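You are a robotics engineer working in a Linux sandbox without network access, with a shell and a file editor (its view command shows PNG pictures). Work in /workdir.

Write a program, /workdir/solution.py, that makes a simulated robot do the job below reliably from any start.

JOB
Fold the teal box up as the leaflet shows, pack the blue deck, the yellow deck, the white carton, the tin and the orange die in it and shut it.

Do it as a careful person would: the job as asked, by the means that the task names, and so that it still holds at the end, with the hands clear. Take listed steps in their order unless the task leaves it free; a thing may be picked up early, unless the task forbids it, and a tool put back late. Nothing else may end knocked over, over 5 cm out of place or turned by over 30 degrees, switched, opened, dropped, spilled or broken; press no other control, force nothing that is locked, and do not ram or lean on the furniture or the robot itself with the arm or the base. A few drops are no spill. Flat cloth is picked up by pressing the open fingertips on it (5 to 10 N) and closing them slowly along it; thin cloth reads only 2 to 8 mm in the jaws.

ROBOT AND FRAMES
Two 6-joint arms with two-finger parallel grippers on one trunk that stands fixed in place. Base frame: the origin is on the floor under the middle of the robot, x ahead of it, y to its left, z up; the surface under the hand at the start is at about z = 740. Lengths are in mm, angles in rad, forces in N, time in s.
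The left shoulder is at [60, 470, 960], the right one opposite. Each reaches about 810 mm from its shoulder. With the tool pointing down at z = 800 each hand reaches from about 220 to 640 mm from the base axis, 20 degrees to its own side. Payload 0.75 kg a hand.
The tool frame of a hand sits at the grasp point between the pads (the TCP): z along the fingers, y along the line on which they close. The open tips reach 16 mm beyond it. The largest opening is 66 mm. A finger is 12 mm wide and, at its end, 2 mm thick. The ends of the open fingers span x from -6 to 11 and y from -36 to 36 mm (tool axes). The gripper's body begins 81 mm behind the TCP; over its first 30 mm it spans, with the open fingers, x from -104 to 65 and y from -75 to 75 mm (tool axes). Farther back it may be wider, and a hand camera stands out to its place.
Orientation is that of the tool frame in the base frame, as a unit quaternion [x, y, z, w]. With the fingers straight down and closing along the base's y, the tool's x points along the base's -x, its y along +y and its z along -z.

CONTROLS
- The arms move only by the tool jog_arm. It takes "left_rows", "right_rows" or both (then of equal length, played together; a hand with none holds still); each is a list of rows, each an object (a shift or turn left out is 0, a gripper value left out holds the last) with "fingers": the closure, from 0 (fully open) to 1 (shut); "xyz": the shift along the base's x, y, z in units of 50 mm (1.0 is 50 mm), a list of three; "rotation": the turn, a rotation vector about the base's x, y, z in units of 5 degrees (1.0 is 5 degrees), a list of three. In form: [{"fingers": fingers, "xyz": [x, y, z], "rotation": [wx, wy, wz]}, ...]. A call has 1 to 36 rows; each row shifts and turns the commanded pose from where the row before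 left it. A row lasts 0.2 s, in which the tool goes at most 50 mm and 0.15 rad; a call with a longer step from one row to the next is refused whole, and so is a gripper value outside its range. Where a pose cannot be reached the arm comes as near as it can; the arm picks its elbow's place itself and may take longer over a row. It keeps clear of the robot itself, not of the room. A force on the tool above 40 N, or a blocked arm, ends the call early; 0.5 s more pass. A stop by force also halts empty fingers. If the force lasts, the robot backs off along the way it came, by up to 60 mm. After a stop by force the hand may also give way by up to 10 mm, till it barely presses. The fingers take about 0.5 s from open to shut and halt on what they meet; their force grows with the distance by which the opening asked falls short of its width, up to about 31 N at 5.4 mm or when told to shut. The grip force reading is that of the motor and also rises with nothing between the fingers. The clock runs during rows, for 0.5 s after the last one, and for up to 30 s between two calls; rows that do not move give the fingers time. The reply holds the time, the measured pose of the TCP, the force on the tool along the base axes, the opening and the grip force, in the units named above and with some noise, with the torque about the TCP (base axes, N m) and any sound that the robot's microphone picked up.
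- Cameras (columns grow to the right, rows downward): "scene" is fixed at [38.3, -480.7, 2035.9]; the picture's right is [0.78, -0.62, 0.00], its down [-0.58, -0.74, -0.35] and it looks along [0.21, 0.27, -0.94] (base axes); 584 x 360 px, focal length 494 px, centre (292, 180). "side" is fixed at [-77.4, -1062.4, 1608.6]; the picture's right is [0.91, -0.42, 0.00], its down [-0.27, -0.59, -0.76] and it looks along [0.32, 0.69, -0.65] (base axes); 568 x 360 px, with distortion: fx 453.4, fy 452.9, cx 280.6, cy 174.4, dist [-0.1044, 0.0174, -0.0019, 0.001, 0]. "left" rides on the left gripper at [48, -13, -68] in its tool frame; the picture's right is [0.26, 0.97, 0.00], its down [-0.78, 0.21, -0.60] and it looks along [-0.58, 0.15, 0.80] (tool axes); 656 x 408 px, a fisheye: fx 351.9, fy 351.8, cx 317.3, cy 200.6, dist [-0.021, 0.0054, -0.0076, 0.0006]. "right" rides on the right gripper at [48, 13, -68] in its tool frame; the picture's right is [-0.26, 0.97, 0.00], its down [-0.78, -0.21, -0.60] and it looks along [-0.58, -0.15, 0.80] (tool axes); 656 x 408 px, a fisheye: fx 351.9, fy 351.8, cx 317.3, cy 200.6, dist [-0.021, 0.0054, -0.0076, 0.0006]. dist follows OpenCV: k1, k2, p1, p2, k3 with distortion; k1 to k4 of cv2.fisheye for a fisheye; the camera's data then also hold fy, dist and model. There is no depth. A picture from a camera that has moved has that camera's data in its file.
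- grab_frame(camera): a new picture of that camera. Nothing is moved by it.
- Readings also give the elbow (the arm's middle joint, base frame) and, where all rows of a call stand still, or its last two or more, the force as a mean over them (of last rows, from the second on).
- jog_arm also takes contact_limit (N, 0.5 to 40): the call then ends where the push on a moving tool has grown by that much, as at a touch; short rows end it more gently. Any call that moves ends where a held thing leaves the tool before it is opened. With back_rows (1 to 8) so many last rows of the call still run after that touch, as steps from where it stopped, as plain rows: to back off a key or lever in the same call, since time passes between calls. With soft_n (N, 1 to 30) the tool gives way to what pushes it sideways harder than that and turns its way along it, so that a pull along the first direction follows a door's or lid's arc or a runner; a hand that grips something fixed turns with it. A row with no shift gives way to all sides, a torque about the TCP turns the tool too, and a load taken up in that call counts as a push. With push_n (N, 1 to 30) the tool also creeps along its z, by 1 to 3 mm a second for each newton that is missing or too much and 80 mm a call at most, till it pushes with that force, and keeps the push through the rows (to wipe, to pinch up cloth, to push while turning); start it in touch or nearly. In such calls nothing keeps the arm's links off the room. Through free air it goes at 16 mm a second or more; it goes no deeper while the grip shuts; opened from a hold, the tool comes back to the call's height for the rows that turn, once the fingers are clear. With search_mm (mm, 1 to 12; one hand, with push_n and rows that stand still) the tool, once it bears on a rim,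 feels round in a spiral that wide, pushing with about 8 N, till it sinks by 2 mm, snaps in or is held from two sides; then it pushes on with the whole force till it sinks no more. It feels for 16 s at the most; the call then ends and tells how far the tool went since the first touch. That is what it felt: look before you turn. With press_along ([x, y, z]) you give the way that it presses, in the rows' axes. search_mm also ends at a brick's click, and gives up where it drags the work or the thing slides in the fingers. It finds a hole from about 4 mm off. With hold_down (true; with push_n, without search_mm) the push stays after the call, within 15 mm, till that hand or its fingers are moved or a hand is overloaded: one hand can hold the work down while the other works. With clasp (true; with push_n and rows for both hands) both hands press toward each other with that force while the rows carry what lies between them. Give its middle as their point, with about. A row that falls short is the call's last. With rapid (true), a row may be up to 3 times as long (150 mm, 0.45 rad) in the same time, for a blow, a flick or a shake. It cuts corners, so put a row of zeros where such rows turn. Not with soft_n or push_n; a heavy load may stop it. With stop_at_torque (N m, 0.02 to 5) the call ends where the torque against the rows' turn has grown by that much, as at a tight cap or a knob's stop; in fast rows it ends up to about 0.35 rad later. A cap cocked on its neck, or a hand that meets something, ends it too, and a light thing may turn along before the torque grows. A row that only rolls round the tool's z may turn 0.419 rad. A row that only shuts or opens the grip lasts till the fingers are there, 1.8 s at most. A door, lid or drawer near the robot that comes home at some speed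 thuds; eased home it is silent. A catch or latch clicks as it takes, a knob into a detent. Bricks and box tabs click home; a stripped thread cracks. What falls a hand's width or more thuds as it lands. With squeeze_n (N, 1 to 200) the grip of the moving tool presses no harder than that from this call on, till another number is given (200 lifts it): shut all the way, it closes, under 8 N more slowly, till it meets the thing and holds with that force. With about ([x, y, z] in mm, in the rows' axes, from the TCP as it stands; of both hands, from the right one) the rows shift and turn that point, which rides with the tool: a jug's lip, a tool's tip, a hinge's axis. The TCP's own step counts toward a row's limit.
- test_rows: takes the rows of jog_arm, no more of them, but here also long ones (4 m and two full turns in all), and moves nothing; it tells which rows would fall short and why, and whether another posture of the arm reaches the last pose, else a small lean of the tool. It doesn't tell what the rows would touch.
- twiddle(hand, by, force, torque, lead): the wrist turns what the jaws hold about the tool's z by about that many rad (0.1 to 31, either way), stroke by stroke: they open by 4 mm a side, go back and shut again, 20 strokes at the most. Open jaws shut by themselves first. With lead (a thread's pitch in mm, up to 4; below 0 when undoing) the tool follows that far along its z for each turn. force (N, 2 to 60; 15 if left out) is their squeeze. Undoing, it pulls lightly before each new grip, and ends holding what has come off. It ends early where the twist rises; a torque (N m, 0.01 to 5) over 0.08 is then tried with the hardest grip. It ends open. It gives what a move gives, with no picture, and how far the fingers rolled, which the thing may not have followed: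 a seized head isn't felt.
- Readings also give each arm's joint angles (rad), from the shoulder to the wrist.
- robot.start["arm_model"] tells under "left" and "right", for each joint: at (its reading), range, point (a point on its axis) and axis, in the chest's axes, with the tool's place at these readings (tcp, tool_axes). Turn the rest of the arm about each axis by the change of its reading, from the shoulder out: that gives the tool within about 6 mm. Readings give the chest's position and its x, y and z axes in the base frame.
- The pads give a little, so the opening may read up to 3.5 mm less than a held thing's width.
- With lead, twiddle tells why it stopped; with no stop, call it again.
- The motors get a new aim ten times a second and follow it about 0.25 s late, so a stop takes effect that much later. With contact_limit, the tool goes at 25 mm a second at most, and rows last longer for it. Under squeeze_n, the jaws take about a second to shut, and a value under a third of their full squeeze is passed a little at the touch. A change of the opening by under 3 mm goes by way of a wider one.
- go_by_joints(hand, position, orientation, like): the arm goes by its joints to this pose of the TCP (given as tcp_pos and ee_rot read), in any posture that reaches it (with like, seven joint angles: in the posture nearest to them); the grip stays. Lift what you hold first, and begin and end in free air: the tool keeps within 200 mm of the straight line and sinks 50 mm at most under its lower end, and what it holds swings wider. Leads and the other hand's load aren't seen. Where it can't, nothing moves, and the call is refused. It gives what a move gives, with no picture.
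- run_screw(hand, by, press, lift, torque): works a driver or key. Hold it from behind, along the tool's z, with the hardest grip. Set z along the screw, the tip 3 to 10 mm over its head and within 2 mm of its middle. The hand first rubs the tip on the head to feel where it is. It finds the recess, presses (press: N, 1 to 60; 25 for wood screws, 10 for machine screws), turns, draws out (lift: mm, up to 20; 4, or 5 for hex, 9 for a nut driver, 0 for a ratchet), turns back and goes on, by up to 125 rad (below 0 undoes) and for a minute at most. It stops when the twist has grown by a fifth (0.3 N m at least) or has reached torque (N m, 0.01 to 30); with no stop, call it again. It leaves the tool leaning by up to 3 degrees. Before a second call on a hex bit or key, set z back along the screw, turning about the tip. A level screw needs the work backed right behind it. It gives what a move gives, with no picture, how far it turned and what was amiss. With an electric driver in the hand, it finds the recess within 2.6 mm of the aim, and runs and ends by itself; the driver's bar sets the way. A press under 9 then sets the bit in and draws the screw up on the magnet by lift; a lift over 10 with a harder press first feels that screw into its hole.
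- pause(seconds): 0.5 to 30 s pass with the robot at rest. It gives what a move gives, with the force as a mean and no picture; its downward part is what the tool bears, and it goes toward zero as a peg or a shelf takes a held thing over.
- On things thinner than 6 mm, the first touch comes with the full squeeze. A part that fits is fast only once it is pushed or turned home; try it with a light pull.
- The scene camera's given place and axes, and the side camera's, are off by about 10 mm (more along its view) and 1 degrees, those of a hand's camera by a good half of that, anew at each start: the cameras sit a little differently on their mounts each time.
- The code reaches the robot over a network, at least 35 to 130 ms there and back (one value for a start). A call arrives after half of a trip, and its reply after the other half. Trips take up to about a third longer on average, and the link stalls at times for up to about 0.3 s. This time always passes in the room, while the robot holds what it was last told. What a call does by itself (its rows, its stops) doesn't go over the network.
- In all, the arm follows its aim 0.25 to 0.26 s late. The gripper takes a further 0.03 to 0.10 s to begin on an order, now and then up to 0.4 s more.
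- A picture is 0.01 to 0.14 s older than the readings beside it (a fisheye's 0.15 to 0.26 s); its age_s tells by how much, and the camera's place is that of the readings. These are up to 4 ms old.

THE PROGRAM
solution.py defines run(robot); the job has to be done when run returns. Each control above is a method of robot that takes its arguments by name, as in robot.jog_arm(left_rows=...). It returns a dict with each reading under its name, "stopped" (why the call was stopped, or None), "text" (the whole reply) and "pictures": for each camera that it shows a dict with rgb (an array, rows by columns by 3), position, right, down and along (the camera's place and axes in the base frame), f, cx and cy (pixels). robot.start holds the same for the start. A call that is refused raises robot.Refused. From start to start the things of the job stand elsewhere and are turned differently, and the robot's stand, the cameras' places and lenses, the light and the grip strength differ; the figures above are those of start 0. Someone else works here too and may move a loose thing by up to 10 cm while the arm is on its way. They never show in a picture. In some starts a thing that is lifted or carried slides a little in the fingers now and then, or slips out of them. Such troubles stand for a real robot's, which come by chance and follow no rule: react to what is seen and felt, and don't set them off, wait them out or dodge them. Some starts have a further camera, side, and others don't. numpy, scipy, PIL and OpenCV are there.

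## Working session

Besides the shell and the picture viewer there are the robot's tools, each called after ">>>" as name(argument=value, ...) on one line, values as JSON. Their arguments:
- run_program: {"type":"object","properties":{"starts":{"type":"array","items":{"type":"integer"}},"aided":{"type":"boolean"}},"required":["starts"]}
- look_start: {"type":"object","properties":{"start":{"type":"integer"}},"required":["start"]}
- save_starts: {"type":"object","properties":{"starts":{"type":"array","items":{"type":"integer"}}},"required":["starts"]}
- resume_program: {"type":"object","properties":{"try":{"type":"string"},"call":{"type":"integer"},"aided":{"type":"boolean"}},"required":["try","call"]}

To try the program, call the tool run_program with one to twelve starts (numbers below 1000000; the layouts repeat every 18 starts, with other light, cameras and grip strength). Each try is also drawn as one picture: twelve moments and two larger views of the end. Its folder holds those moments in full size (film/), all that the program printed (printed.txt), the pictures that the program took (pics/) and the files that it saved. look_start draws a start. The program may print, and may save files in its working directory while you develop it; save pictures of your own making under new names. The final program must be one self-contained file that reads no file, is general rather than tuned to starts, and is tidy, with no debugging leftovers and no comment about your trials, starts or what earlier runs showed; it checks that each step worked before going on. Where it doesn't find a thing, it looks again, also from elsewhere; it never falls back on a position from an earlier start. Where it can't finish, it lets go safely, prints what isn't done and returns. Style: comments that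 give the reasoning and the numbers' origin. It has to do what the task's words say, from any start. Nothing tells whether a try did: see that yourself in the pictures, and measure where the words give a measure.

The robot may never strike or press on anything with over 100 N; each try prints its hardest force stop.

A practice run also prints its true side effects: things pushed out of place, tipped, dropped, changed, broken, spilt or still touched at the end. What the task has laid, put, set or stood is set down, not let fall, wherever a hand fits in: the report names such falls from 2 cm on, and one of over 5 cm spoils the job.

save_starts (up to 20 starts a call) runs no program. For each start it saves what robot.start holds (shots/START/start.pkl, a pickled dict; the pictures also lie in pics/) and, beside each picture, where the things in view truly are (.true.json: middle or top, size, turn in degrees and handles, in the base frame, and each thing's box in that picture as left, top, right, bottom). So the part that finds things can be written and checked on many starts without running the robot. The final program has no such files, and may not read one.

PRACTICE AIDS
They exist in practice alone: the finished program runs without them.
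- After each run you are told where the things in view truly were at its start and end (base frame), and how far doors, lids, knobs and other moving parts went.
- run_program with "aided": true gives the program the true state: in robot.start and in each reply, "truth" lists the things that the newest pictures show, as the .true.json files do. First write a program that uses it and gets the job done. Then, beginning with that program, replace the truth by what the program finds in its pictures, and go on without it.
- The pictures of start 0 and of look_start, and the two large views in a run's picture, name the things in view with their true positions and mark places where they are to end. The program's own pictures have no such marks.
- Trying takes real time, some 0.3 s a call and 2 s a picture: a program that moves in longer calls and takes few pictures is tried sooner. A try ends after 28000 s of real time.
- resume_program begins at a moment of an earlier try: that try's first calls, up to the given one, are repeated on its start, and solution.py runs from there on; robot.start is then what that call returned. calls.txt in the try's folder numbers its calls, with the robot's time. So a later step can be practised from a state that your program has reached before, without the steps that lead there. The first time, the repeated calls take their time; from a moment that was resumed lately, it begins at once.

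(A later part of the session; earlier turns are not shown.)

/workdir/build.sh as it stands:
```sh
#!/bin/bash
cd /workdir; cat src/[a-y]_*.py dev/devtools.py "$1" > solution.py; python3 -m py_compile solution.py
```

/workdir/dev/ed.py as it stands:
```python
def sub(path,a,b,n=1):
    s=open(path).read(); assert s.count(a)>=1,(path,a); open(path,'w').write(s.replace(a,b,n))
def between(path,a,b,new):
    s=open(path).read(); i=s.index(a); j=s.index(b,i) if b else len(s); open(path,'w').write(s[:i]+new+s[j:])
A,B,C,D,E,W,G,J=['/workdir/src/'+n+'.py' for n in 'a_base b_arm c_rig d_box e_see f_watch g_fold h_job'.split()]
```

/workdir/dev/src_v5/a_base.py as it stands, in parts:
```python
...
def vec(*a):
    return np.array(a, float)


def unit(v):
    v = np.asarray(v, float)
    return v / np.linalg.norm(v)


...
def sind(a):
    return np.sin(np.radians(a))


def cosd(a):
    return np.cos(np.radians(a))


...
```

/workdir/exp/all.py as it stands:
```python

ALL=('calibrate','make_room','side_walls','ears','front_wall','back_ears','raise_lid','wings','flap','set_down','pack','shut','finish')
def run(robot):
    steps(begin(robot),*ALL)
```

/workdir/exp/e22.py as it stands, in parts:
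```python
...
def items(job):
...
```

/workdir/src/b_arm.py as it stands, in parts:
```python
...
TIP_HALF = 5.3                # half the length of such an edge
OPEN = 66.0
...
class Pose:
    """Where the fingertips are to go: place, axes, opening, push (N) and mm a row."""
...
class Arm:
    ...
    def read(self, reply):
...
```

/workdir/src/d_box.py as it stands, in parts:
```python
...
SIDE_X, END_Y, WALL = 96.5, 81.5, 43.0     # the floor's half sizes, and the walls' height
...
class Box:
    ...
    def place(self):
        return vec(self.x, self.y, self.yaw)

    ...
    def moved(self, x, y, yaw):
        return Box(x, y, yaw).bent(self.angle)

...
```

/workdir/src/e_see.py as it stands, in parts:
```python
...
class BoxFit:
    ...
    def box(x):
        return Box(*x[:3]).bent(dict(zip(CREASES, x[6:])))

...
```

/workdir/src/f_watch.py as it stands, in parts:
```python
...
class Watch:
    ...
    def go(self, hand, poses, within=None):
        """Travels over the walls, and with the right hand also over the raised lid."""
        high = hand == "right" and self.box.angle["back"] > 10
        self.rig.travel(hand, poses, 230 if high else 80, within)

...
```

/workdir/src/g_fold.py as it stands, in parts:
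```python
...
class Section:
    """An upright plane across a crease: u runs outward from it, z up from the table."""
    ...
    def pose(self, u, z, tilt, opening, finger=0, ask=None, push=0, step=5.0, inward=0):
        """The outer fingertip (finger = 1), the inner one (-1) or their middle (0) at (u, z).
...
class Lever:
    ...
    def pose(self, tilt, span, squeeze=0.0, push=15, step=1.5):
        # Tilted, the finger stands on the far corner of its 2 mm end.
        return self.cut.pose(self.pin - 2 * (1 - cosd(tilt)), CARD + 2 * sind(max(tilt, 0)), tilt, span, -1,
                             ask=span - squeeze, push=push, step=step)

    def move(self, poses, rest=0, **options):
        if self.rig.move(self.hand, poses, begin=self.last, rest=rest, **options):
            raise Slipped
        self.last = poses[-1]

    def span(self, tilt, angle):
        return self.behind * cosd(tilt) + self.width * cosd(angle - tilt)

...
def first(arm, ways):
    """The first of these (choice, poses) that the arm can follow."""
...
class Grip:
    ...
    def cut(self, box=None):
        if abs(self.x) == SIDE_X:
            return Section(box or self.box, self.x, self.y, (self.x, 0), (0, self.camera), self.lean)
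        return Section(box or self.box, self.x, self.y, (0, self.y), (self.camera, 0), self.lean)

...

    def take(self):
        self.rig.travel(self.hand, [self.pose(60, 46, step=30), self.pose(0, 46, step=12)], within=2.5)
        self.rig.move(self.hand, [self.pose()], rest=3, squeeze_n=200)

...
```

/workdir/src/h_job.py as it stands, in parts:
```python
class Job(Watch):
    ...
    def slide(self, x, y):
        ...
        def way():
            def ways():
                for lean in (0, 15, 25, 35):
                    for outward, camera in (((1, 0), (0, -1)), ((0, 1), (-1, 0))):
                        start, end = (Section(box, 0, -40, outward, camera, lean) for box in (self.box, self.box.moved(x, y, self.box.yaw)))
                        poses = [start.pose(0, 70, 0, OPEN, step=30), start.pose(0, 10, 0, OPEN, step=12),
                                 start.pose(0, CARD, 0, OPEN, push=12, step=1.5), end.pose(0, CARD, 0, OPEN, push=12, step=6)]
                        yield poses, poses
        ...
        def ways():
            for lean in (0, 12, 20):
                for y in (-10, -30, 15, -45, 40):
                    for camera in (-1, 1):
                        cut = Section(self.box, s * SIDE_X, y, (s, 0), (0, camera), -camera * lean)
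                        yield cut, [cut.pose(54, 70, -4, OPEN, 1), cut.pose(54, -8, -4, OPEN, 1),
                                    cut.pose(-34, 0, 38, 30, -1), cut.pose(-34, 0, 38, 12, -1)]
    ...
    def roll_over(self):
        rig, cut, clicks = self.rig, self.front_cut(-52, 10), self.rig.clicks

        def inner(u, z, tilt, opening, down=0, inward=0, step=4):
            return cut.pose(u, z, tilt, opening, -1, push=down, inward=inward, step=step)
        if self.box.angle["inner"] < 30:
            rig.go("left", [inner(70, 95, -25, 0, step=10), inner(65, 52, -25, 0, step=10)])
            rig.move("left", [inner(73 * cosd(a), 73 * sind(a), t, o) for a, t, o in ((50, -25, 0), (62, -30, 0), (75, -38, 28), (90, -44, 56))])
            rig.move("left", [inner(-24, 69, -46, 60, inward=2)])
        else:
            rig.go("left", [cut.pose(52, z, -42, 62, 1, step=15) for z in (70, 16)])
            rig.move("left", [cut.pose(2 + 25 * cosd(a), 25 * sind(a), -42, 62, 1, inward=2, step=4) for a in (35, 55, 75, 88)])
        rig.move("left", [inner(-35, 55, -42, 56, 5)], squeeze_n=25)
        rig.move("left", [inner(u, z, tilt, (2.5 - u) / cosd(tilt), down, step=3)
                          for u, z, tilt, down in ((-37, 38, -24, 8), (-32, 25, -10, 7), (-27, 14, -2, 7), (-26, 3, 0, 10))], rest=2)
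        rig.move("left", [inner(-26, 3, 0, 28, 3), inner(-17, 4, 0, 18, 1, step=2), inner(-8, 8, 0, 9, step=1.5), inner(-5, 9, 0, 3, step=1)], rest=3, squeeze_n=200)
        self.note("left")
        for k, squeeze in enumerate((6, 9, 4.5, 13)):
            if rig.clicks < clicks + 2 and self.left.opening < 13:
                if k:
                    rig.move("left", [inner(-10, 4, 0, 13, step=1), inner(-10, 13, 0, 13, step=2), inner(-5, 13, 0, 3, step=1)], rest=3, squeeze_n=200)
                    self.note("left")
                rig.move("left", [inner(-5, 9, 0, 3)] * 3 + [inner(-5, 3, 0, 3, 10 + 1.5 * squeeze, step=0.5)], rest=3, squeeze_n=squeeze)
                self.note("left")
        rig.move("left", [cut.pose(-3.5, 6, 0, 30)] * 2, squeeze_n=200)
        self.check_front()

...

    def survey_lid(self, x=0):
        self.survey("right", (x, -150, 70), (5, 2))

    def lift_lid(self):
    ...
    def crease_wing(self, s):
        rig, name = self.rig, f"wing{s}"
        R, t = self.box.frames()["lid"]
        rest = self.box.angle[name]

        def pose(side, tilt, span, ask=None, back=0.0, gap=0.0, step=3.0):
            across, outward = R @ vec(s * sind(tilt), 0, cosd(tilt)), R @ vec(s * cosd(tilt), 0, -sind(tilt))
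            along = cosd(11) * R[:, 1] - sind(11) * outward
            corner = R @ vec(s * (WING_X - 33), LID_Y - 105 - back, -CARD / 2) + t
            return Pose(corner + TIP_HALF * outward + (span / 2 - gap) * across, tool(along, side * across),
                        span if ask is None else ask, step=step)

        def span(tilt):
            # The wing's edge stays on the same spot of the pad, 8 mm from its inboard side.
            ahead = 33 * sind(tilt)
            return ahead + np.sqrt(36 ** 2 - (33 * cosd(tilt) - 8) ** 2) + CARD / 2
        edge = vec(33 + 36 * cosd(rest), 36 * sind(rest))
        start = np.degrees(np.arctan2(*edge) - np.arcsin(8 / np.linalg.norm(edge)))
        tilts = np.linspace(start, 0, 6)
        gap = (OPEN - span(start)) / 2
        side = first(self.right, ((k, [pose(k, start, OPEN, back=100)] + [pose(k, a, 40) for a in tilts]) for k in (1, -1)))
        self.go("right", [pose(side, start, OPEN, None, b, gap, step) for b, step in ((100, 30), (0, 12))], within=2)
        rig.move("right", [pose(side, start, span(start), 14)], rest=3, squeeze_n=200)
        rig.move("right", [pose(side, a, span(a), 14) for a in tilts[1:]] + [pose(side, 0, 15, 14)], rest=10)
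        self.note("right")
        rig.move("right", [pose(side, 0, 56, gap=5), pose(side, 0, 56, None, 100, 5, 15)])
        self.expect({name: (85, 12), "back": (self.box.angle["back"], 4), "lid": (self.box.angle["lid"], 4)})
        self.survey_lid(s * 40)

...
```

```bash
cd /workdir; cat > /tmp/e2.py <<'EOF'
exec(open('/workdir/dev/ed.py').read())
sub(J,"""                        start, end = (Section(box, 0, -40, outward, camera, lean) for box in (self.box, self.box.moved(x, y, self.box.yaw)))""",
"""                        far = vec(x, y) + 12 * unit(vec(x, y) - self.box.place[:2])
                        start, end = (Section(box, 0, -40, outward, camera, lean) for box in (self.box, self.box.moved(*far, self.box.yaw)))""")
sub(J,"""        def pose(side, tilt, span, ask=None, back=0.0, gap=0.0, step=3.0):""","""        def pose(side, tilt, span, ask=None, back=0.0, gap=0.0, step=3.0, out=0.0):""")
sub(J,"""            return Pose(corner + TIP_HALF * outward + (span / 2 - gap) * across,""","""            return Pose(corner + (TIP_HALF + out) * outward + (span / 2 - gap) * across,""")
between(J,"""        side = first(self.right, ((k, [pose(k, start, OPEN, back=100)]""","""        rig.move("right", [pose(side, a, span(a), 14) for a in tilts[1:]]""",
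"""        ways = {k: [pose(k, start, OPEN, None, b, gap - 3, step, 10) for b, step in ((100, 30), (0, 12))] for k in (1, -1)}
        side = first(self.right, ((k, way + [pose(k, a, 40) for a in tilts]) for k, way in ways.items()))
        self.go("right", ways[side], within=2)
        rig.move("right", [pose(side, start, OPEN, gap=gap), pose(side, start, span(start), 14)], rest=3, squeeze_n=200)
""")
sub(J,"""    def survey_lid(self, x=0):
""","""    def survey_lid(self, x=0):
        self.grip.renew()
""")
sub(G,"""    def take(self):
""","""    def renew(self):
        \"\"\"Lets the box drop flat, should it have tilted in the fingers, and holds it down again.\"\"\"
        self.rig.move(self.hand, [self.pose()] + [self.pose(0, 18)] * 3 + [self.pose()] * 4 + [self.pose(push=10), self.pose(push=20)])

    def take(self):
""")
sub(J,"""rig.go("left", [cut.pose(52, z, -42, 62, 1, step=15) for z in (70, 16)])""","""front = self.box.angle["front"]
            rig.go("left", [cut.pose(WALL * cosd(front) + 9, z, -42, 62, 1, step=15) for z in (70, max(14, WALL * sind(front) - 14))])""")
EOF
python3 /tmp/e2.py; cat dev/mockall.sh; ./build.sh exp/all.py; timeout 550 dev/mockall.sh 2>&1 | tail -20
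```

```text
#!/bin/bash
for s in ${@:-$(seq 0 17)}; do echo $s; done | xargs -P2 -I{} sh -c 'echo {} $(OMP_NUM_THREADS=1 python3 /workdir/dev/mock.py {} 2>&1 | grep -E "mock ok|noview|Error|Failed|, in " | tail -4 | sed "s/.*line //; s/sol.//" | tr "\n" " " | cut -c1-220)' | sort -n
0 mock ok
1 mock ok
2 mock ok
3 mock ok
4 mock ok
5 mock ok
6 mock ok
7 mock ok
8 mock ok
9 mock ok
10 mock ok
11 mock ok
12 mock ok
13 mock ok
14 mock ok
15 mock ok
16 mock ok
17 mock ok
```

>>> run_program(starts=[0,1,2,3,4,5,6,9,11,12,14,15], aided=true)

```text
start 0: the program ran to its end; ended at 1288 s after 458 calls; force stops 0; side effects: none; picture: runs/067_start0/film.png
truly, at the start (base frame, mm): teal box middle [360.0, -231.0, 741.0], turned -180.0 degrees; blue deck middle [529.0, 149.0, 758.0], turned -88.0 degrees; teal box inside top [360.0, -233.0, 743.0], turned -180.0 degrees; yellow deck middle [528.0, 53.0, 758.0], turned -95.0 degrees; white carton middle [428.0, 54.0, 762.0], turned -86.0 degrees; tin middle [429.0, 150.0, 761.0], turned -91.0 degrees; orange die middle [338.0, 103.0, 761.0], turned -77.0 degrees; teal box front wall middle [360.0, -128.0, 741.0], turned to -0.0 degrees (shut 90.0, open 0.0); teal box wall top middle [360.0, -103.0, 741.0], turned to -0.0 degrees (shut 90.0, open 0.0); teal box inner wall middle [360.0, -79.0, 741.0], turned to 0.0 degrees (shut 90.0, open 0.0); teal box right front ear middle [242.0, -126.0, 741.0], turned to -0.0 degrees (shut 90.0, open 0.0); red parts board middle [433.0, 102.0, 744.0], turned -91.0 degrees; teal box right side middle [242.0, -232.0, 741.0], turned to 0.0 degrees (shut 90.0, open 0.0); teal box left front ear middle [478.0, -126.0, 741.0], turned to -0.0 degrees (shut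 90.0, open 0.0); teal box left side middle [478.0, -231.0, 741.0], turned to 0.0 degrees (shut 90.0, open 0.0); teal box back wall middle [360.0, -335.0, 741.0], turned to -0.0 degrees (shut 90.0, open 0.0)
truly, at the end (base frame, mm): teal box middle [348.0, -106.0, 741.0], turned 180.0 degrees; blue deck middle [384.0, -142.0, 752.0], turned -179.0 degrees; teal box inside top [348.0, -108.0, 743.0], turned 180.0 degrees; yellow deck middle [315.0, -146.0, 752.0], turned 179.0 degrees; white carton middle [401.0, -74.0, 756.0], turned 176.0 degrees; tin middle [302.0, -78.0, 755.0], turned -121.0 degrees; orange die middle [351.0, -83.0, 755.0], turned -90.0 degrees
truly, parts that move: teal box front wall turns from 90 (shut) to 0 (open) degrees: -0 at the start, -0 to 90.8 on the way, 89.3 at the end; teal box wall top turns from 90 (shut) to 0 (open) degrees: -0 at the start, -0 to 98.3 on the way, 84.7 at the end; teal box inner wall turns from 90 (shut) to 0 (open) degrees: 0 at the start, 0 to 107.3 on the way, 94.3 at the end; teal box right front ear turns from 90 (shut) to 0 (open) degrees: -0 at the start, -7.5 to 124.3 on the way, 89.5 at the end; teal box right side turns from 90 (shut) to 0 (open) degrees: 0 at the start, 0 to 139.7 on the way, 89 at the end; teal box left front ear turns from 90 (shut) to 0 (open) degrees: -0 at the start, -9.3 to 121 on the way, 89.5 at the end; teal box left side turns from 90 (shut) to 0 (open) degrees: 0 at the start, 0 to 140.5 on the way, 89 at the end; teal box back wall turns from 90 (shut) to 0 (open) degrees: -0 at the start, -1.6 to 90.6 on the way, 87.4 at the end

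start 1: the program ran to its end; ended at 847 s after 221 calls; force stops 0; side effects: none; picture: runs/067_start1/film.png
truly, at the start (base frame, mm): teal box middle [392.0, -216.0, 741.0], turned 156.0 degrees; blue deck middle [422.0, 70.0, 758.0], turned -176.0 degrees; teal box inside top [391.0, -218.0, 743.0], turned 156.0 degrees; yellow deck middle [326.0, 68.0, 758.0], turned 177.0 degrees; white carton middle [324.0, 168.0, 762.0], turned -174.0 degrees; tin middle [420.0, 170.0, 761.0], turned -179.0 degrees; orange die middle [370.0, 259.0, 761.0], turned -165.0 degrees; red parts board middle [372.0, 164.0, 744.0], turned -179.0 degrees; teal box right side middle [284.0, -168.0, 741.0], turned to 0.0 degrees (shut 90.0, open 0.0); teal box right front ear middle [327.0, -72.0, 741.0], turned to -0.0 degrees (shut 90.0, open 0.0); teal box right back ear middle [242.0, -262.0, 741.0], turned to 0.0 degrees (shut 90.0, open 0.0); teal box front wall middle [434.0, -122.0, 741.0], turned to -0.0 degrees (shut 90.0, open 0.0); teal box wall top middle [444.0, -100.0, 741.0], turned to -0.0 degrees (shut 90.0, open 0.0); teal box inner wall middle [454.0, -77.0, 741.0], turned to 0.0 degrees (shut 90.0, open 0.0); teal box back wall middle [349.0, -311.0, 741.0], turned to -0.0 degrees (shut 90.0, open 0.0); teal box right lid wing middle [209.0, -358.0, 741.0], turned to 0.0 degrees (shut 90.0, open 0.0)
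truly, at the end (base frame, mm): teal box middle [458.0, -240.0, 741.0], turned 148.0 degrees; blue deck middle [422.0, 70.0, 758.0], turned -176.0 degrees; teal box inside top [457.0, -242.0, 743.0], turned 148.0 degrees; yellow deck middle [326.0, 68.0, 758.0], turned 177.0 degrees; white carton middle [324.0, 168.0, 762.0], turned -174.0 degrees; tin middle [420.0, 170.0, 761.0], turned -179.0 degrees; orange die middle [370.0, 259.0, 761.0], turned -165.0 degrees; teal box left side middle [557.0, -304.0, 742.0], turned to 0.2 degrees (shut 90.0, open 0.0); teal box left back ear middle [502.0, -390.0, 742.0], turned to 0.3 degrees (shut 90.0, open 0.0); teal box left front ear middle [614.0, -215.0, 742.0], turned to 0.0 degrees (shut 90.0, open 0.0); teal box back wall middle [402.0, -328.0, 742.0], turned to 0.0 degrees (shut 90.0, open 0.0); teal box front wall middle [513.0, -153.0, 742.0], turned to 0.1 degrees (shut 90.0, open 0.0); teal box wall top middle [526.0, -132.0, 742.0], turned to -0.0 degrees (shut 90.0, open 0.0); teal box left lid wing middle [439.0, -471.0, 742.0], turned to 0.1 degrees (shut 90.0, open 0.0); teal box inner wall middle [540.0, -112.0, 742.0], turned to -0.0 degrees (shut 90.0, open 0.0); box leaflet middle [770.0, -233.0, 873.0], turned -101.0 degrees
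truly, parts that move: teal box right side turns from 90 (shut) to 0 (open) degrees: 0 at the start, 0 to 0 on the way, 0 at the end; teal box right front ear turns from 90 (shut) to 0 (open) degrees: -0 at the start, -0 to -0 on the way, -0 at the end; teal box right back ear turns from 90 (shut) to 0 (open) degrees: 0 at the start, 0 to 0 on the way, 0 at the end; teal box front wall turns from 90 (shut) to 0 (open) degrees: -0 at the start, -0 to 0.1 on the way, 0.1 at the end; teal box wall top turns from 90 (shut) to 0 (open) degrees: -0 at the start, -0 to -0 on the way, -0 at the end; teal box inner wall turns from 90 (shut) to 0 (open) degrees: 0 at the start, 0 to 0 on the way, -0 at the end; teal box back wall turns from 90 (shut) to 0 (open) degrees: -0 at the start, -0 to 0.1 on the way, 0 at the end; teal box right lid wing turns from 90 (shut) to 0 (open) degrees: 0 at the start, 0 to 0 on the way, 0 at the end
FAILED side_walls a side wall would not stay up

start 2: the program ran to its end; ended at 1174 s after 414 calls; force stops 0; side effects: none; picture: runs/067_start2/film.png
truly, at the start (base frame, mm): teal box middle [419.0, -180.0, 741.0], turned 177.0 degrees; blue deck middle [484.0, 151.0, 758.0], turned -87.0 degrees; teal box inside top [418.0, -182.0, 743.0], turned 177.0 degrees; yellow deck middle [483.0, 55.0, 758.0], turned -94.0 degrees; white carton middle [383.0, 56.0, 762.0], turned -85.0 degrees; tin middle [384.0, 152.0, 761.0], turned -90.0 degrees; orange die middle [293.0, 104.0, 761.0], turned -76.0 degrees; red parts board middle [388.0, 104.0, 744.0], turned -90.0 degrees; teal box right side middle [301.0, -174.0, 741.0], turned to 0.0 degrees (shut 90.0, open 0.0); teal box inner wall middle [427.0,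 -28.0, 741.0], turned to 0.0 degrees (shut 90.0, open 0.0); teal box right front ear middle [306.0, -69.0, 741.0], turned to -0.0 degrees (shut 90.0, open 0.0); teal box wall top middle [425.0, -52.0, 741.0], turned to -0.0 degrees (shut 90.0, open 0.0); teal box front wall middle [424.0, -77.0, 741.0], turned to -0.0 degrees (shut 90.0, open 0.0); teal box right back ear middle [295.0, -276.0, 741.0], turned to 0.0 degrees (shut 90.0, open 0.0); teal box back wall middle [413.0, -283.0, 741.0], turned to -0.0 degrees (shut 90.0, open 0.0); teal box left side middle [537.0, -187.0, 741.0], turned to 0.0 degrees (shut 90.0, open 0.0)
truly, at the end (base frame, mm): teal box middle [349.0, -103.0, 741.0], turned 180.0 degrees; blue deck middle [385.0, -141.0, 752.0], turned 180.0 degrees; teal box inside top [349.0, -105.0, 743.0], turned 180.0 degrees; yellow deck middle [318.0, -142.0, 752.0], turned 179.0 degrees; white carton middle [383.0, 56.0, 762.0], turned -85.0 degrees; tin middle [384.0, 152.0, 761.0], turned -90.0 degrees; orange die middle [293.0, 104.0, 761.0], turned -76.0 degrees; teal box lid flap middle [347.0, -337.0, 880.0], turned to 56.2 degrees (shut 90.0, open 0.0); teal box lid middle [348.0, -279.0, 815.0], turned to 1.8 degrees (shut 90.0, open 0.0); teal box right lid wing middle [255.0, -271.0, 830.0], turned to 86.0 degrees (shut 90.0, open 0.0); teal box left lid wing middle [441.0, -272.0, 830.0], turned to 85.4 degrees (shut 90.0, open 0.0); teal box wall top middle [350.0, -25.0, 785.0], turned to 82.9 degrees (shut 90.0, open 0.0); red parts board middle [388.0, 104.0, 744.0], turned -90.0 degrees; teal box front wall middle [350.0, -22.0, 763.0], turned to 89.4 degrees (shut 90.0, open 0.0); teal box inner wall middle [350.0, -29.0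, 764.0], turned to 96.1 degrees (shut 90.0, open 0.0); teal box left front ear middle [419.0, -26.0, 763.0], turned to 89.5 degrees (shut 90.0, open 0.0)
truly, parts that move: teal box right side turns from 90 (shut) to 0 (open) degrees: 0 at the start, 0 to 139.2 on the way, 89.4 at the end; teal box inner wall turns from 90 (shut) to 0 (open) degrees: 0 at the start, 0 to 109 on the way, 96.1 at the end; teal box right front ear turns from 90 (shut) to 0 (open) degrees: -0 at the start, -9.6 to 137.4 on the way, 89.5 at the end; teal box wall top turns from 90 (shut) to 0 (open) degrees: -0 at the start, -0 to 94.2 on the way, 82.9 at the end; teal box front wall turns from 90 (shut) to 0 (open) degrees: -0 at the start, -0 to 91.5 on the way, 89.4 at the end; teal box right back ear turns from 90 (shut) to 0 (open) degrees: 0 at the start, -9.6 to 155 on the way, 91 at the end; teal box back wall turns from 90 (shut) to 0 (open) degrees: -0 at the start, -1.3 to 37.1 on the way, 36.9 at the end; teal box left side turns from 90 (shut) to 0 (open) degrees: 0 at the start, 0 to 139.9 on the way, 89 at the end
FAILED pack the white carton is not in its place in the box

start 3: the program ran to its end; ended at 1065 s after 378 calls; force stops 0; side effects: token tin is still touched; picture: runs/067_start3/film.png
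truly, at the start (base frame, mm): teal box middle [432.0, -218.0, 741.0], turned 163.0 degrees; blue deck middle [347.0, 252.0, 758.0], turned 4.0 degrees; teal box inside top [431.0, -219.0, 743.0], turned 163.0 degrees; yellow deck middle [443.0, 254.0, 758.0], turned -3.0 degrees; white carton middle [444.0, 154.0, 762.0], turned 6.0 degrees; tin middle [348.0, 152.0, 761.0], turned 1.0 degrees; orange die middle [397.0, 63.0, 761.0], turned 15.0 degrees; teal box right side middle [319.0, -183.0, 741.0], turned to 0.0 degrees (shut 90.0, open 0.0); teal box right front ear middle [350.0, -82.0, 741.0], turned to -0.0 degrees (shut 90.0, open 0.0); red parts board middle [396.0, 158.0, 744.0], turned 1.0 degrees; teal box right back ear middle [289.0, -281.0, 741.0], turned to 0.0 degrees (shut 90.0, open 0.0); teal box front wall middle [462.0, -119.0, 741.0], turned to -0.0 degrees (shut 90.0, open 0.0); teal box wall top middle [470.0, -95.0, 741.0], turned to -0.0 degrees (shut 90.0, open 0.0); teal box inner wall middle [477.0, -72.0, 741.0], turned to 0.0 degrees (shut 90.0, open 0.0); teal box back wall middle [401.0, -316.0, 741.0], turned to -0.0 degrees (shut 90.0, open 0.0); teal box right lid wing middle [268.0, -381.0, 741.0], turned to 0.0 degrees (shut 90.0, open 0.0)
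truly, at the end (base frame, mm): teal box middle [346.0, -98.0, 741.0], turned -179.0 degrees; blue deck middle [383.0, -137.0, 752.0], turned 1.0 degrees; teal box inside top [346.0, -100.0, 743.0], turned -179.0 degrees; yellow deck middle [315.0, -137.0, 752.0], turned 1.0 degrees; white carton middle [398.0, -72.0, 756.0], turned 1.0 degrees; tin middle [302.0, -73.0, 755.0], turned -29.0 degrees; orange die middle [397.0, 63.0, 761.0], turned 15.0 degrees; teal box right side middle [249.0, -100.0, 763.0], turned to 89.1 degrees (shut 90.0, open 0.0); teal box right front ear middle [275.0, -21.0, 763.0], turned to 89.5 degrees (shut 90.0, open 0.0); teal box inner wall middle [344.0, -23.0, 764.0], turned to 98.1 degrees (shut 90.0, open 0.0); teal box wall top middle [344.0, -19.0, 785.0], turned to 80.8 degrees (shut 90.0, open 0.0); teal box front wall middle [344.0, -16.0, 763.0], turned to 89.4 degrees (shut 90.0, open 0.0); teal box right back ear middle [275.0, -177.0, 763.0], turned to 91.1 degrees (shut 90.0, open 0.0); teal box lid flap middle [350.0, -334.0, 878.0], turned to 55.9 degrees (shut 90.0, open 0.0); teal box left front ear middle [414.0, -18.0, 764.0], turned to 89.5 degrees (shut 90.0, open 0.0); teal box back wall middle [348.0, -197.0, 754.0], turned to 36.4 degrees (shut 90.0, open 0.0)
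truly, parts that move: teal box right side turns from 90 (shut) to 0 (open) degrees: 0 at the start, 0 to 138.6 on the way, 89.1 at the end; teal box right front ear turns from 90 (shut) to 0 (open) degrees: -0 at the start, -6 to 137 on the way, 89.5 at the end; teal box right back ear turns from 90 (shut) to 0 (open) degrees: 0 at the start, -6.2 to 155 on the way, 91.1 at the end; teal box front wall turns from 90 (shut) to 0 (open) degrees: -0 at the start, -0 to 91.5 on the way, 89.4 at the end; teal box wall top turns from 90 (shut) to 0 (open) degrees: -0 at the start, -0 to 96.7 on the way, 80.8 at the end; teal box inner wall turns from 90 (shut) to 0 (open) degrees: 0 at the start, 0 to 108.8 on the way, 98.1 at the end; teal box back wall turns from 90 (shut) to 0 (open) degrees: -0 at the start, -1.1 to 39.2 on the way, 36.4 at the end; teal box right lid wing turns from 90 (shut) to 0 (open) degrees: 0 at the start, 0 to 156.6 on the way, 87.1 at the end
FAILED pack the left arm can't reach [301. -75. 830.]

start 4: the program ran to its end; ended at 1639 s after 562 calls; force stops 1, the hardest at 40 N; side effects: none; picture: runs/067_start4/film.png
truly, at the start (base frame, mm): teal box middle [440.0, -49.0, 741.0], turned -162.0 degrees; blue deck middle [593.0, 306.0, 758.0], turned -87.0 degrees; teal box inside top [441.0, -50.0, 743.0], turned -162.0 degrees; yellow deck middle [593.0, 210.0, 758.0], turned -94.0 degrees; white carton middle [493.0, 210.0, 762.0], turned -85.0 degrees; tin middle [493.0, 306.0, 761.0], turned -90.0 degrees; orange die middle [403.0, 258.0, 761.0], turned -76.0 degrees; teal box right front ear middle [296.0, 16.0, 741.0], turned to -0.0 degrees (shut 90.0, open 0.0); teal box right side middle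 [328.0, -84.0, 741.0], turned to 0.0 degrees (shut 90.0, open 0.0); teal box front wall middle [409.0, 50.0, 741.0], turned to -0.0 degrees (shut 90.0, open 0.0); teal box wall top middle [402.0, 74.0, 741.0], turned to -0.0 degrees (shut 90.0, open 0.0); teal box right back ear middle [359.0, -182.0, 741.0], turned to 0.0 degrees (shut 90.0, open 0.0); teal box inner wall middle [394.0, 97.0, 741.0], turned to 0.0 degrees (shut 90.0, open 0.0); red parts board middle [498.0, 258.0, 744.0], turned -90.0 degrees; teal box back wall middle [472.0, -147.0, 741.0], turned to -0.0 degrees (shut 90.0, open 0.0); teal box left front ear middle [521.0, 88.0, 741.0], turned to -0.0 degrees (shut 90.0, open 0.0)
truly, at the end (base frame, mm): teal box middle [350.0, -63.0, 741.0], turned 180.0 degrees; blue deck middle [390.0, -103.0, 752.0], turned 179.0 degrees; teal box inside top [349.0, -65.0, 743.0], turned 180.0 degrees; yellow deck middle [318.0, -100.0, 752.0], turned -180.0 degrees; white carton middle [398.0, -32.0, 756.0], turned 180.0 degrees; tin middle [305.0, -37.0, 755.0], turned -120.0 degrees; orange die middle [352.0, -35.0, 755.0], turned -90.0 degrees
truly, parts that move: teal box right front ear turns from 90 (shut) to 0 (open) degrees: -0 at the start, -9 to 134 on the way, 89.5 at the end; teal box right side turns from 90 (shut) to 0 (open) degrees: 0 at the start, -0.1 to 139.9 on the way, 89 at the end; teal box front wall turns from 90 (shut) to 0 (open) degrees: -0 at the start, -0 to 91.4 on the way, 89.3 at the end; teal box wall top turns from 90 (shut) to 0 (open) degrees: -0 at the start, -0 to 97.1 on the way, 83.4 at the end; teal box right back ear turns from 90 (shut) to 0 (open) degrees: 0 at the start, -9 to 153.4 on the way, 89.4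 at the end; teal box inner wall turns from 90 (shut) to 0 (open) degrees: 0 at the start, 0 to 110.4 on the way, 95.6 at the end; teal box back wall turns from 90 (shut) to 0 (open) degrees: -0 at the start, -1.2 to 90.6 on the way, 88.2 at the end; teal box left front ear turns from 90 (shut) to 0 (open) degrees: -0 at the start, -10.1 to 127.3 on the way, 89.5 at the end

start 5: the program ran to its end; ended at 909 s after 255 calls; force stops 0; side effects: goods board was pushed out of place; picture: runs/067_start5/film.png
truly, at the start (base frame, mm): teal box middle [368.0, -314.0, 741.0], turned -178.0 degrees; blue deck middle [468.0, -48.0, 758.0], turned -175.0 degrees; teal box inside top [368.0, -316.0, 743.0], turned -178.0 degrees; yellow deck middle [372.0, -52.0, 758.0], turned 178.0 degrees; white carton middle [368.0, 48.0, 762.0], turned -173.0 degrees; tin middle [464.0, 52.0, 761.0], turned -178.0 degrees; orange die middle [412.0, 140.0, 761.0], turned -164.0 degrees; red parts board middle [416.0, 45.0, 744.0], turned -178.0 degrees; teal box front wall middle [364.0, -211.0, 741.0], turned to -0.0 degrees (shut 90.0, open 0.0); teal box wall top middle [363.0, -186.0, 741.0], turned to -0.0 degrees (shut 90.0, open 0.0); teal box inner wall middle [362.0, -162.0, 741.0], turned to 0.0 degrees (shut 90.0, open 0.0); teal box right front ear middle [246.0, -214.0, 741.0], turned to -0.0 degrees (shut 90.0, open 0.0); teal box left front ear middle [481.0, -204.0, 741.0], turned to -0.0 degrees (shut 90.0, open 0.0); teal box right side middle [250.0, -319.0, 741.0], turned to 0.0 degrees (shut 90.0, open 0.0); teal box left side middle [486.0, -309.0, 741.0], turned to 0.0 degrees (shut 90.0, open 0.0); teal box back wall middle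 [372.0, -417.0, 741.0], turned to -0.0 degrees (shut 90.0, open 0.0)
truly, at the end (base frame, mm): teal box middle [420.0, -312.0, 741.0], turned 174.0 degrees; blue deck middle [472.0, 73.0, 758.0], turned 163.0 degrees; teal box inside top [420.0, -313.0, 743.0], turned 174.0 degrees; yellow deck middle [410.0, 69.0, 758.0], turned 153.0 degrees; white carton middle [370.0, 129.0, 762.0], turned -175.0 degrees; tin middle [469.0, 137.0, 761.0], turned -178.0 degrees; orange die middle [418.0, 219.0, 761.0], turned -166.0 degrees; teal box left side middle [538.0, -323.0, 742.0], turned to 0.2 degrees (shut 90.0, open 0.0); teal box left back ear middle [527.0, -425.0, 742.0], turned to 0.2 degrees (shut 90.0, open 0.0); teal box left front ear middle [548.0, -218.0, 742.0], turned to 0.2 degrees (shut 90.0, open 0.0); teal box back wall middle [410.0, -414.0, 741.0], turned to 0.0 degrees (shut 90.0, open 0.0); teal box front wall middle [430.0, -209.0, 742.0], turned to 0.2 degrees (shut 90.0, open 0.0); teal box wall top middle [433.0, -184.0, 742.0], turned to -0.0 degrees (shut 90.0, open 0.0); box leaflet middle [735.0, -259.0, 873.0], turned -93.0 degrees; teal box left lid wing middle [508.0, -525.0, 742.0], turned to 0.2 degrees (shut 90.0, open 0.0); teal box inner wall middle [435.0, -160.0, 742.0], turned to -0.0 degrees (shut 90.0, open 0.0)
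truly, parts that move: teal box front wall turns from 90 (shut) to 0 (open) degrees: -0 at the start, -0 to 0.2 on the way, 0.2 at the end; teal box wall top turns from 90 (shut) to 0 (open) degrees: -0 at the start, -0 to -0 on the way, -0 at the end; teal box inner wall turns from 90 (shut) to 0 (open) degrees: 0 at the start, 0 to 0 on the way, -0 at the end; teal box right front ear turns from 90 (shut) to 0 (open) degrees: -0 at the start, -0 to -0 on the way, 0 at the end; teal box left front ear turns from 90 (shut) to 0 (open) degrees: -0 at the start, -0 to 0.2 on the way, 0.2 at the end; teal box right side turns from 90 (shut) to 0 (open) degrees: 0 at the start, 0 to 0.2 on the way, 0.2 at the end; teal box left side turns from 90 (shut) to 0 (open) degrees: 0 at the start, 0 to 5.1 on the way, 0.2 at the end; teal box back wall turns from 90 (shut) to 0 (open) degrees: -0 at the start, -0 to 0.1 on the way, 0 at the end
FAILED side_walls a side wall would not stay up

start 6: the program ran to its end; ended at 801 s after 250 calls; force stops 0; side effects: none; picture: runs/067_start6/film.png
truly, at the start (base frame, mm): teal box middle [324.0, -101.0, 741.0], turned -179.0 degrees; blue deck middle [464.0, 252.0, 758.0], turned -83.0 degrees; teal box inside top [324.0, -103.0, 743.0], turned -179.0 degrees; yellow deck middle [470.0, 157.0, 758.0], turned -90.0 degrees; white carton middle [370.0, 150.0, 762.0], turned -81.0 degrees; tin middle [364.0, 246.0, 761.0], turned -86.0 degrees; orange die middle [277.0, 192.0, 761.0], turned -72.0 degrees; teal box front wall middle [322.0, 2.0, 741.0], turned to -0.0 degrees (shut 90.0, open 0.0); teal box wall top middle [322.0, 27.0, 741.0], turned to -0.0 degrees (shut 90.0, open 0.0); teal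 box inner wall middle [322.0, 51.0, 741.0], turned to 0.0 degrees (shut 90.0, open 0.0); teal box left side middle [442.0, -99.0, 741.0], turned to 0.0 degrees (shut 90.0, open 0.0); teal box left front ear middle [440.0, 6.0, 741.0], turned to -0.0 degrees (shut 90.0, open 0.0); teal box right side middle [206.0, -103.0, 741.0], turned to 0.0 degrees (shut 90.0, open 0.0); teal box right front ear middle [204.0, 2.0, 741.0], turned to -0.0 degrees (shut 90.0, open 0.0); teal box back wall middle [325.0, -204.0, 741.0], turned to -0.0 degrees (shut 90.0, open 0.0); teal box left back ear middle [443.0, -202.0, 741.0], turned to 0.0 degrees (shut 90.0, open 0.0)
truly, at the end (base frame, mm): teal box middle [414.0, -107.0, 741.0], turned 174.0 degrees; blue deck middle [464.0, 252.0, 758.0], turned -83.0 degrees; teal box inside top [414.0, -108.0, 743.0], turned 174.0 degrees; yellow deck middle [470.0, 157.0, 758.0], turned -90.0 degrees; white carton middle [370.0, 150.0, 762.0], turned -81.0 degrees; tin middle [364.0, 246.0, 761.0], turned -86.0 degrees; orange die middle [277.0, 192.0, 761.0], turned -72.0 degrees; teal box left side middle [531.0, -119.0, 742.0], turned to 0.1 degrees (shut 90.0, open 0.0); teal box left back ear middle [520.0, -221.0, 742.0], turned to 0.3 degrees (shut 90.0, open 0.0); box leaflet middle [661.0, -143.0, 873.0], turned -94.0 degrees; teal box back wall middle [403.0, -209.0, 742.0], turned to 0.1 degrees (shut 90.0, open 0.0); teal box left front ear middle [542.0, -15.0, 742.0], turned to 0.2 degrees (shut 90.0, open 0.0); teal box left lid wing middle [500.0, -321.0, 742.0], turned to 0.1 degrees (shut 90.0, open 0.0); teal box front wall middle [425.0, -4.0, 742.0], turned to 0.4 degrees (shut 90.0, open 0.0); teal box lid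 middle [392.0, -307.0, 742.0], turned to -0.1 degrees (shut 90.0, open 0.0); teal box wall top middle [427.0, 21.0, 742.0], turned to -0.0 degrees (shut 90.0, open 0.0)
truly, parts that move: teal box front wall turns from 90 (shut) to 0 (open) degrees: -0 at the start, -0 to 0.4 on the way, 0.4 at the end; teal box wall top turns from 90 (shut) to 0 (open) degrees: -0 at the start, -0 to -0 on the way, -0 at the end; teal box inner wall turns from 90 (shut) to 0 (open) degrees: 0 at the start, 0 to 0 on the way, -0 at the end; teal box left side turns from 90 (shut) to 0 (open) degrees: 0 at the start, 0 to 4.4 on the way, 0.1 at the end; teal box left front ear turns from 90 (shut) to 0 (open) degrees: -0 at the start, -0 to 0.2 on the way, 0.2 at the end; teal box right side turns from 90 (shut) to 0 (open) degrees: 0 at the start, 0 to 0.3 on the way, 0.3 at the end; teal box right front ear turns from 90 (shut) to 0 (open) degrees: -0 at the start, -0 to -0 on the way, -0 at the end; teal box back wall turns from 90 (shut) to 0 (open) degrees: -0 at the start, -0 to 0.1 on the way, 0.1 at the end
FAILED side_walls a side wall would not stay up

start 9: the program ran to its end; ended at 1374 s after 517 calls; force stops 4, the hardest at 43 N; side effects: none; picture: runs/067_start9/film.png
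truly, at the start (base frame, mm): teal box middle [399.0, -183.0, 741.0], turned -162.0 degrees; blue deck middle [493.0, 206.0, 758.0], turned -87.0 degrees; teal box inside top [399.0, -184.0, 743.0], turned -162.0 degrees; yellow deck middle [493.0, 110.0, 758.0], turned -94.0 degrees; white carton middle [393.0, 110.0, 762.0], turned -85.0 degrees; tin middle [393.0, 206.0, 761.0], turned -90.0 degrees; orange die middle [303.0, 158.0, 761.0], turned -76.0 degrees; red parts board middle [398.0, 158.0, 744.0], turned -90.0 degrees; teal box right front ear middle [255.0, -118.0, 741.0], turned to -0.0 degrees (shut 90.0, open 0.0); teal box inner wall middle [353.0, -37.0, 741.0], turned to 0.0 degrees (shut 90.0, open 0.0); teal box wall top middle [360.0, -60.0, 741.0], turned to -0.0 degrees (shut 90.0, open 0.0); teal box front wall middle [368.0, -84.0, 741.0], turned to -0.0 degrees (shut 90.0, open 0.0); red t-shirt middle [640.0, 374.0, 776.0]; teal box right side middle [286.0, -218.0, 741.0], turned to 0.0 degrees (shut 90.0, open 0.0); white wash tub middle [648.0, 378.0, 762.0], turned 90.0 degrees; teal box left front ear middle [480.0, -47.0, 741.0], turned to -0.0 degrees (shut 90.0, open 0.0)
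truly, at the end (base frame, mm): teal box middle [384.0, -32.0, 741.0], turned 175.0 degrees; blue deck middle [422.0, -57.0, 752.0], turned 179.0 degrees; teal box inside top [384.0, -34.0, 743.0], turned 175.0 degrees; yellow deck middle [349.0, -50.0, 752.0], turned 168.0 degrees; white carton middle [436.0, 7.0, 756.0], turned 179.0 degrees; tin middle [341.0, 13.0, 755.0], turned -127.0 degrees; orange die middle [388.0, -7.0, 755.0], turned -95.0 degrees; teal box lid flap middle [378.0, -110.0, 930.0], turned to -76.9 degrees (shut 90.0, open 0.0); teal box lid middle [377.0, -117.0, 848.0], turned to 55.5 degrees (shut 90.0, open 0.0); teal box right lid wing middle [286.0, -93.0, 846.0], turned to 88.1 degrees (shut 90.0, open 0.0); teal box back wall middle [376.0, -127.0, 759.0], turned to 51.7 degrees (shut 90.0, open 0.0); teal box left lid wing middle [471.0, -109.0, 846.0], turned to 87.0 degrees (shut 90.0, open 0.0); teal box right back ear middle [306.0, -103.0, 763.0], turned to 91.6 degrees (shut 90.0, open 0.0); teal box left back ear middle [449.0, -117.0, 763.0], turned to 88.7 degrees (shut 90.0, open 0.0); teal box wall top middle [391.0, 46.0, 785.0], turned to 90.4 degrees (shut 90.0, open 0.0); teal box right side middle [288.0, -24.0, 763.0], turned to 90.4 degrees (shut 90.0, open 0.0)
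truly, parts that move: teal box right front ear turns from 90 (shut) to 0 (open) degrees: -0 at the start, -6.8 to 138 on the way, 89.6 at the end; teal box inner wall turns from 90 (shut) to 0 (open) degrees: 0 at the start, -0.4 to 109.3 on the way, 88.7 at the end; teal box wall top turns from 90 (shut) to 0 (open) degrees: -0 at the start, -0.2 to 97.1 on the way, 90.4 at the end; teal box front wall turns from 90 (shut) to 0 (open) degrees: -0 at the start, -2.8 to 91.4 on the way, 89.3 at the end; teal box right side turns from 90 (shut) to 0 (open) degrees: 0 at the start, 0 to 139.3 on the way, 90.4 at the end; teal box left front ear turns from 90 (shut) to 0 (open) degrees: -0 at the start, -9.4 to 129.2 on the way, 89.5 at the end; teal box right lid wing turns from 90 (shut) to 0 (open) degrees: 0 at the start, 0 to 160.8 on the way, 88.1 at the end; teal box lid flap turns from 90 (shut) to 0 (open) degrees: 0 at the start, -130.9 to 117.7 on the way, -76.9 at the end
FAILED shut the lid would not stay shut

start 11: the program ran to its end; ended at 1297 s after 459 calls; force stops 2, the hardest at 44 N; side effects: none; picture: runs/067_start11/film.png
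truly, at the start (base frame, mm): teal box middle [341.0, -189.0, 741.0], turned -150.0 degrees; blue deck middle [486.0, 197.0, 758.0], turned -88.0 degrees; teal box inside top [342.0, -191.0, 743.0], turned -150.0 degrees; yellow deck middle [484.0, 101.0, 758.0], turned -95.0 degrees; white carton middle [384.0, 103.0, 762.0], turned -86.0 degrees; tin middle [386.0, 199.0, 761.0], turned -91.0 degrees; orange die middle [295.0, 152.0, 761.0], turned -77.0 degrees; red parts board middle [390.0, 151.0, 744.0], turned -91.0 degrees; teal box front wall middle [289.0, -100.0, 741.0], turned to -0.0 degrees (shut 90.0, open 0.0); teal box left front ear middle [390.0, -39.0, 741.0], turned to -0.0 degrees (shut 90.0, open 0.0); teal box wall top middle [276.0, -78.0, 741.0], turned to -0.0 degrees (shut 90.0, open 0.0); teal box inner wall middle [264.0, -57.0, 741.0], turned to 0.0 degrees (shut 90.0, open 0.0); teal box right side middle [239.0, -249.0, 741.0], turned to 0.0 degrees (shut 90.0, open 0.0); teal box left side middle [443.0, -130.0, 741.0], turned to 0.0 degrees (shut 90.0, open 0.0); teal box right front ear middle [186.0, -158.0, 741.0], turned to -0.0 degrees (shut 90.0, open 0.0); teal box back wall middle [393.0, -278.0, 741.0], turned to -0.0 degrees (shut 90.0, open 0.0)
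truly, at the end (base frame, mm): teal box middle [349.0, -60.0, 741.0], turned 179.0 degrees; blue deck middle [387.0, -100.0, 752.0], turned 180.0 degrees; teal box inside top [349.0, -62.0, 743.0], turned 179.0 degrees; yellow deck middle [315.0, -99.0, 752.0], turned 178.0 degrees; white carton middle [399.0, -32.0, 756.0], turned 179.0 degrees; tin middle [305.0, -35.0, 755.0], turned -122.0 degrees; orange die middle [352.0, -39.0, 755.0], turned -91.0 degrees; yellow t-shirt middle [656.0, -634.0, 776.0]; blue wash tub middle [648.0, -638.0, 762.0], turned 90.0 degrees
truly, parts that move: teal box front wall turns from 90 (shut) to 0 (open) degrees: -0 at the start, -0 to 91.5 on the way, 89.4 at the end; teal box left front ear turns from 90 (shut) to 0 (open) degrees: -0 at the start, -9.6 to 125.3 on the way, 89.5 at the end; teal box wall top turns from 90 (shut) to 0 (open) degrees: -0 at the start, -0 to 97.4 on the way, 82.4 at the end; teal box inner wall turns from 90 (shut) to 0 (open) degrees: 0 at the start, 0 to 109.6 on the way, 96.6 at the end; teal box right side turns from 90 (shut) to 0 (open) degrees: 0 at the start, 0 to 138.7 on the way, 89.4 at the end; teal box left side turns from 90 (shut) to 0 (open) degrees: 0 at the start, 0 to 139.6 on the way, 89.4 at the end; teal box right front ear turns from 90 (shut) to 0 (open) degrees: -0 at the start, -8.4 to 135.8 on the way, 89.5 at the end; teal box back wall turns from 90 (shut) to 0 (open) degrees: -0 at the start, -1.4 to 90.7 on the way, 87.6 at the end

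start 12: the program ran to its end; ended at 972 s after 295 calls; force stops 1, the hardest at 40 N; side effects: travel box inner is still touched; travel box right side is still touched; picture: runs/067_start12/film.png
truly, at the start (base frame, mm): teal box middle [396.0, -99.0, 741.0], turned 172.0 degrees; blue deck middle [479.0, 253.0, 758.0], turned -84.0 degrees; teal box inside top [396.0, -100.0, 743.0], turned 172.0 degrees; yellow deck middle [485.0, 157.0, 758.0], turned -91.0 degrees; white carton middle [385.0, 151.0, 762.0], turned -82.0 degrees; tin middle [379.0, 247.0, 761.0], turned -87.0 degrees; orange die middle [292.0, 194.0, 761.0], turned -73.0 degrees; red parts board middle [387.0, 199.0, 744.0], turned -87.0 degrees; teal box right side middle [279.0, -81.0, 741.0], turned to 0.0 degrees (shut 90.0, open 0.0); teal box right front ear middle [295.0, 23.0, 741.0], turned to -0.0 degrees (shut 90.0, open 0.0); teal box inner wall middle [419.0, 52.0, 741.0], turned to 0.0 degrees (shut 90.0, open 0.0); teal box right back ear middle [264.0, -183.0, 741.0], turned to 0.0 degrees (shut 90.0, open 0.0); teal box wall top middle [415.0, 28.0, 741.0], turned to -0.0 degrees (shut 90.0, open 0.0); teal box front wall middle [411.0, 3.0, 741.0], turned to -0.0 degrees (shut 90.0, open 0.0); teal box back wall middle [381.0, -201.0, 741.0], turned to -0.0 degrees (shut 90.0, open 0.0); teal box right lid wing middle [259.0, -285.0, 741.0], turned to 0.0 degrees (shut 90.0, open 0.0)
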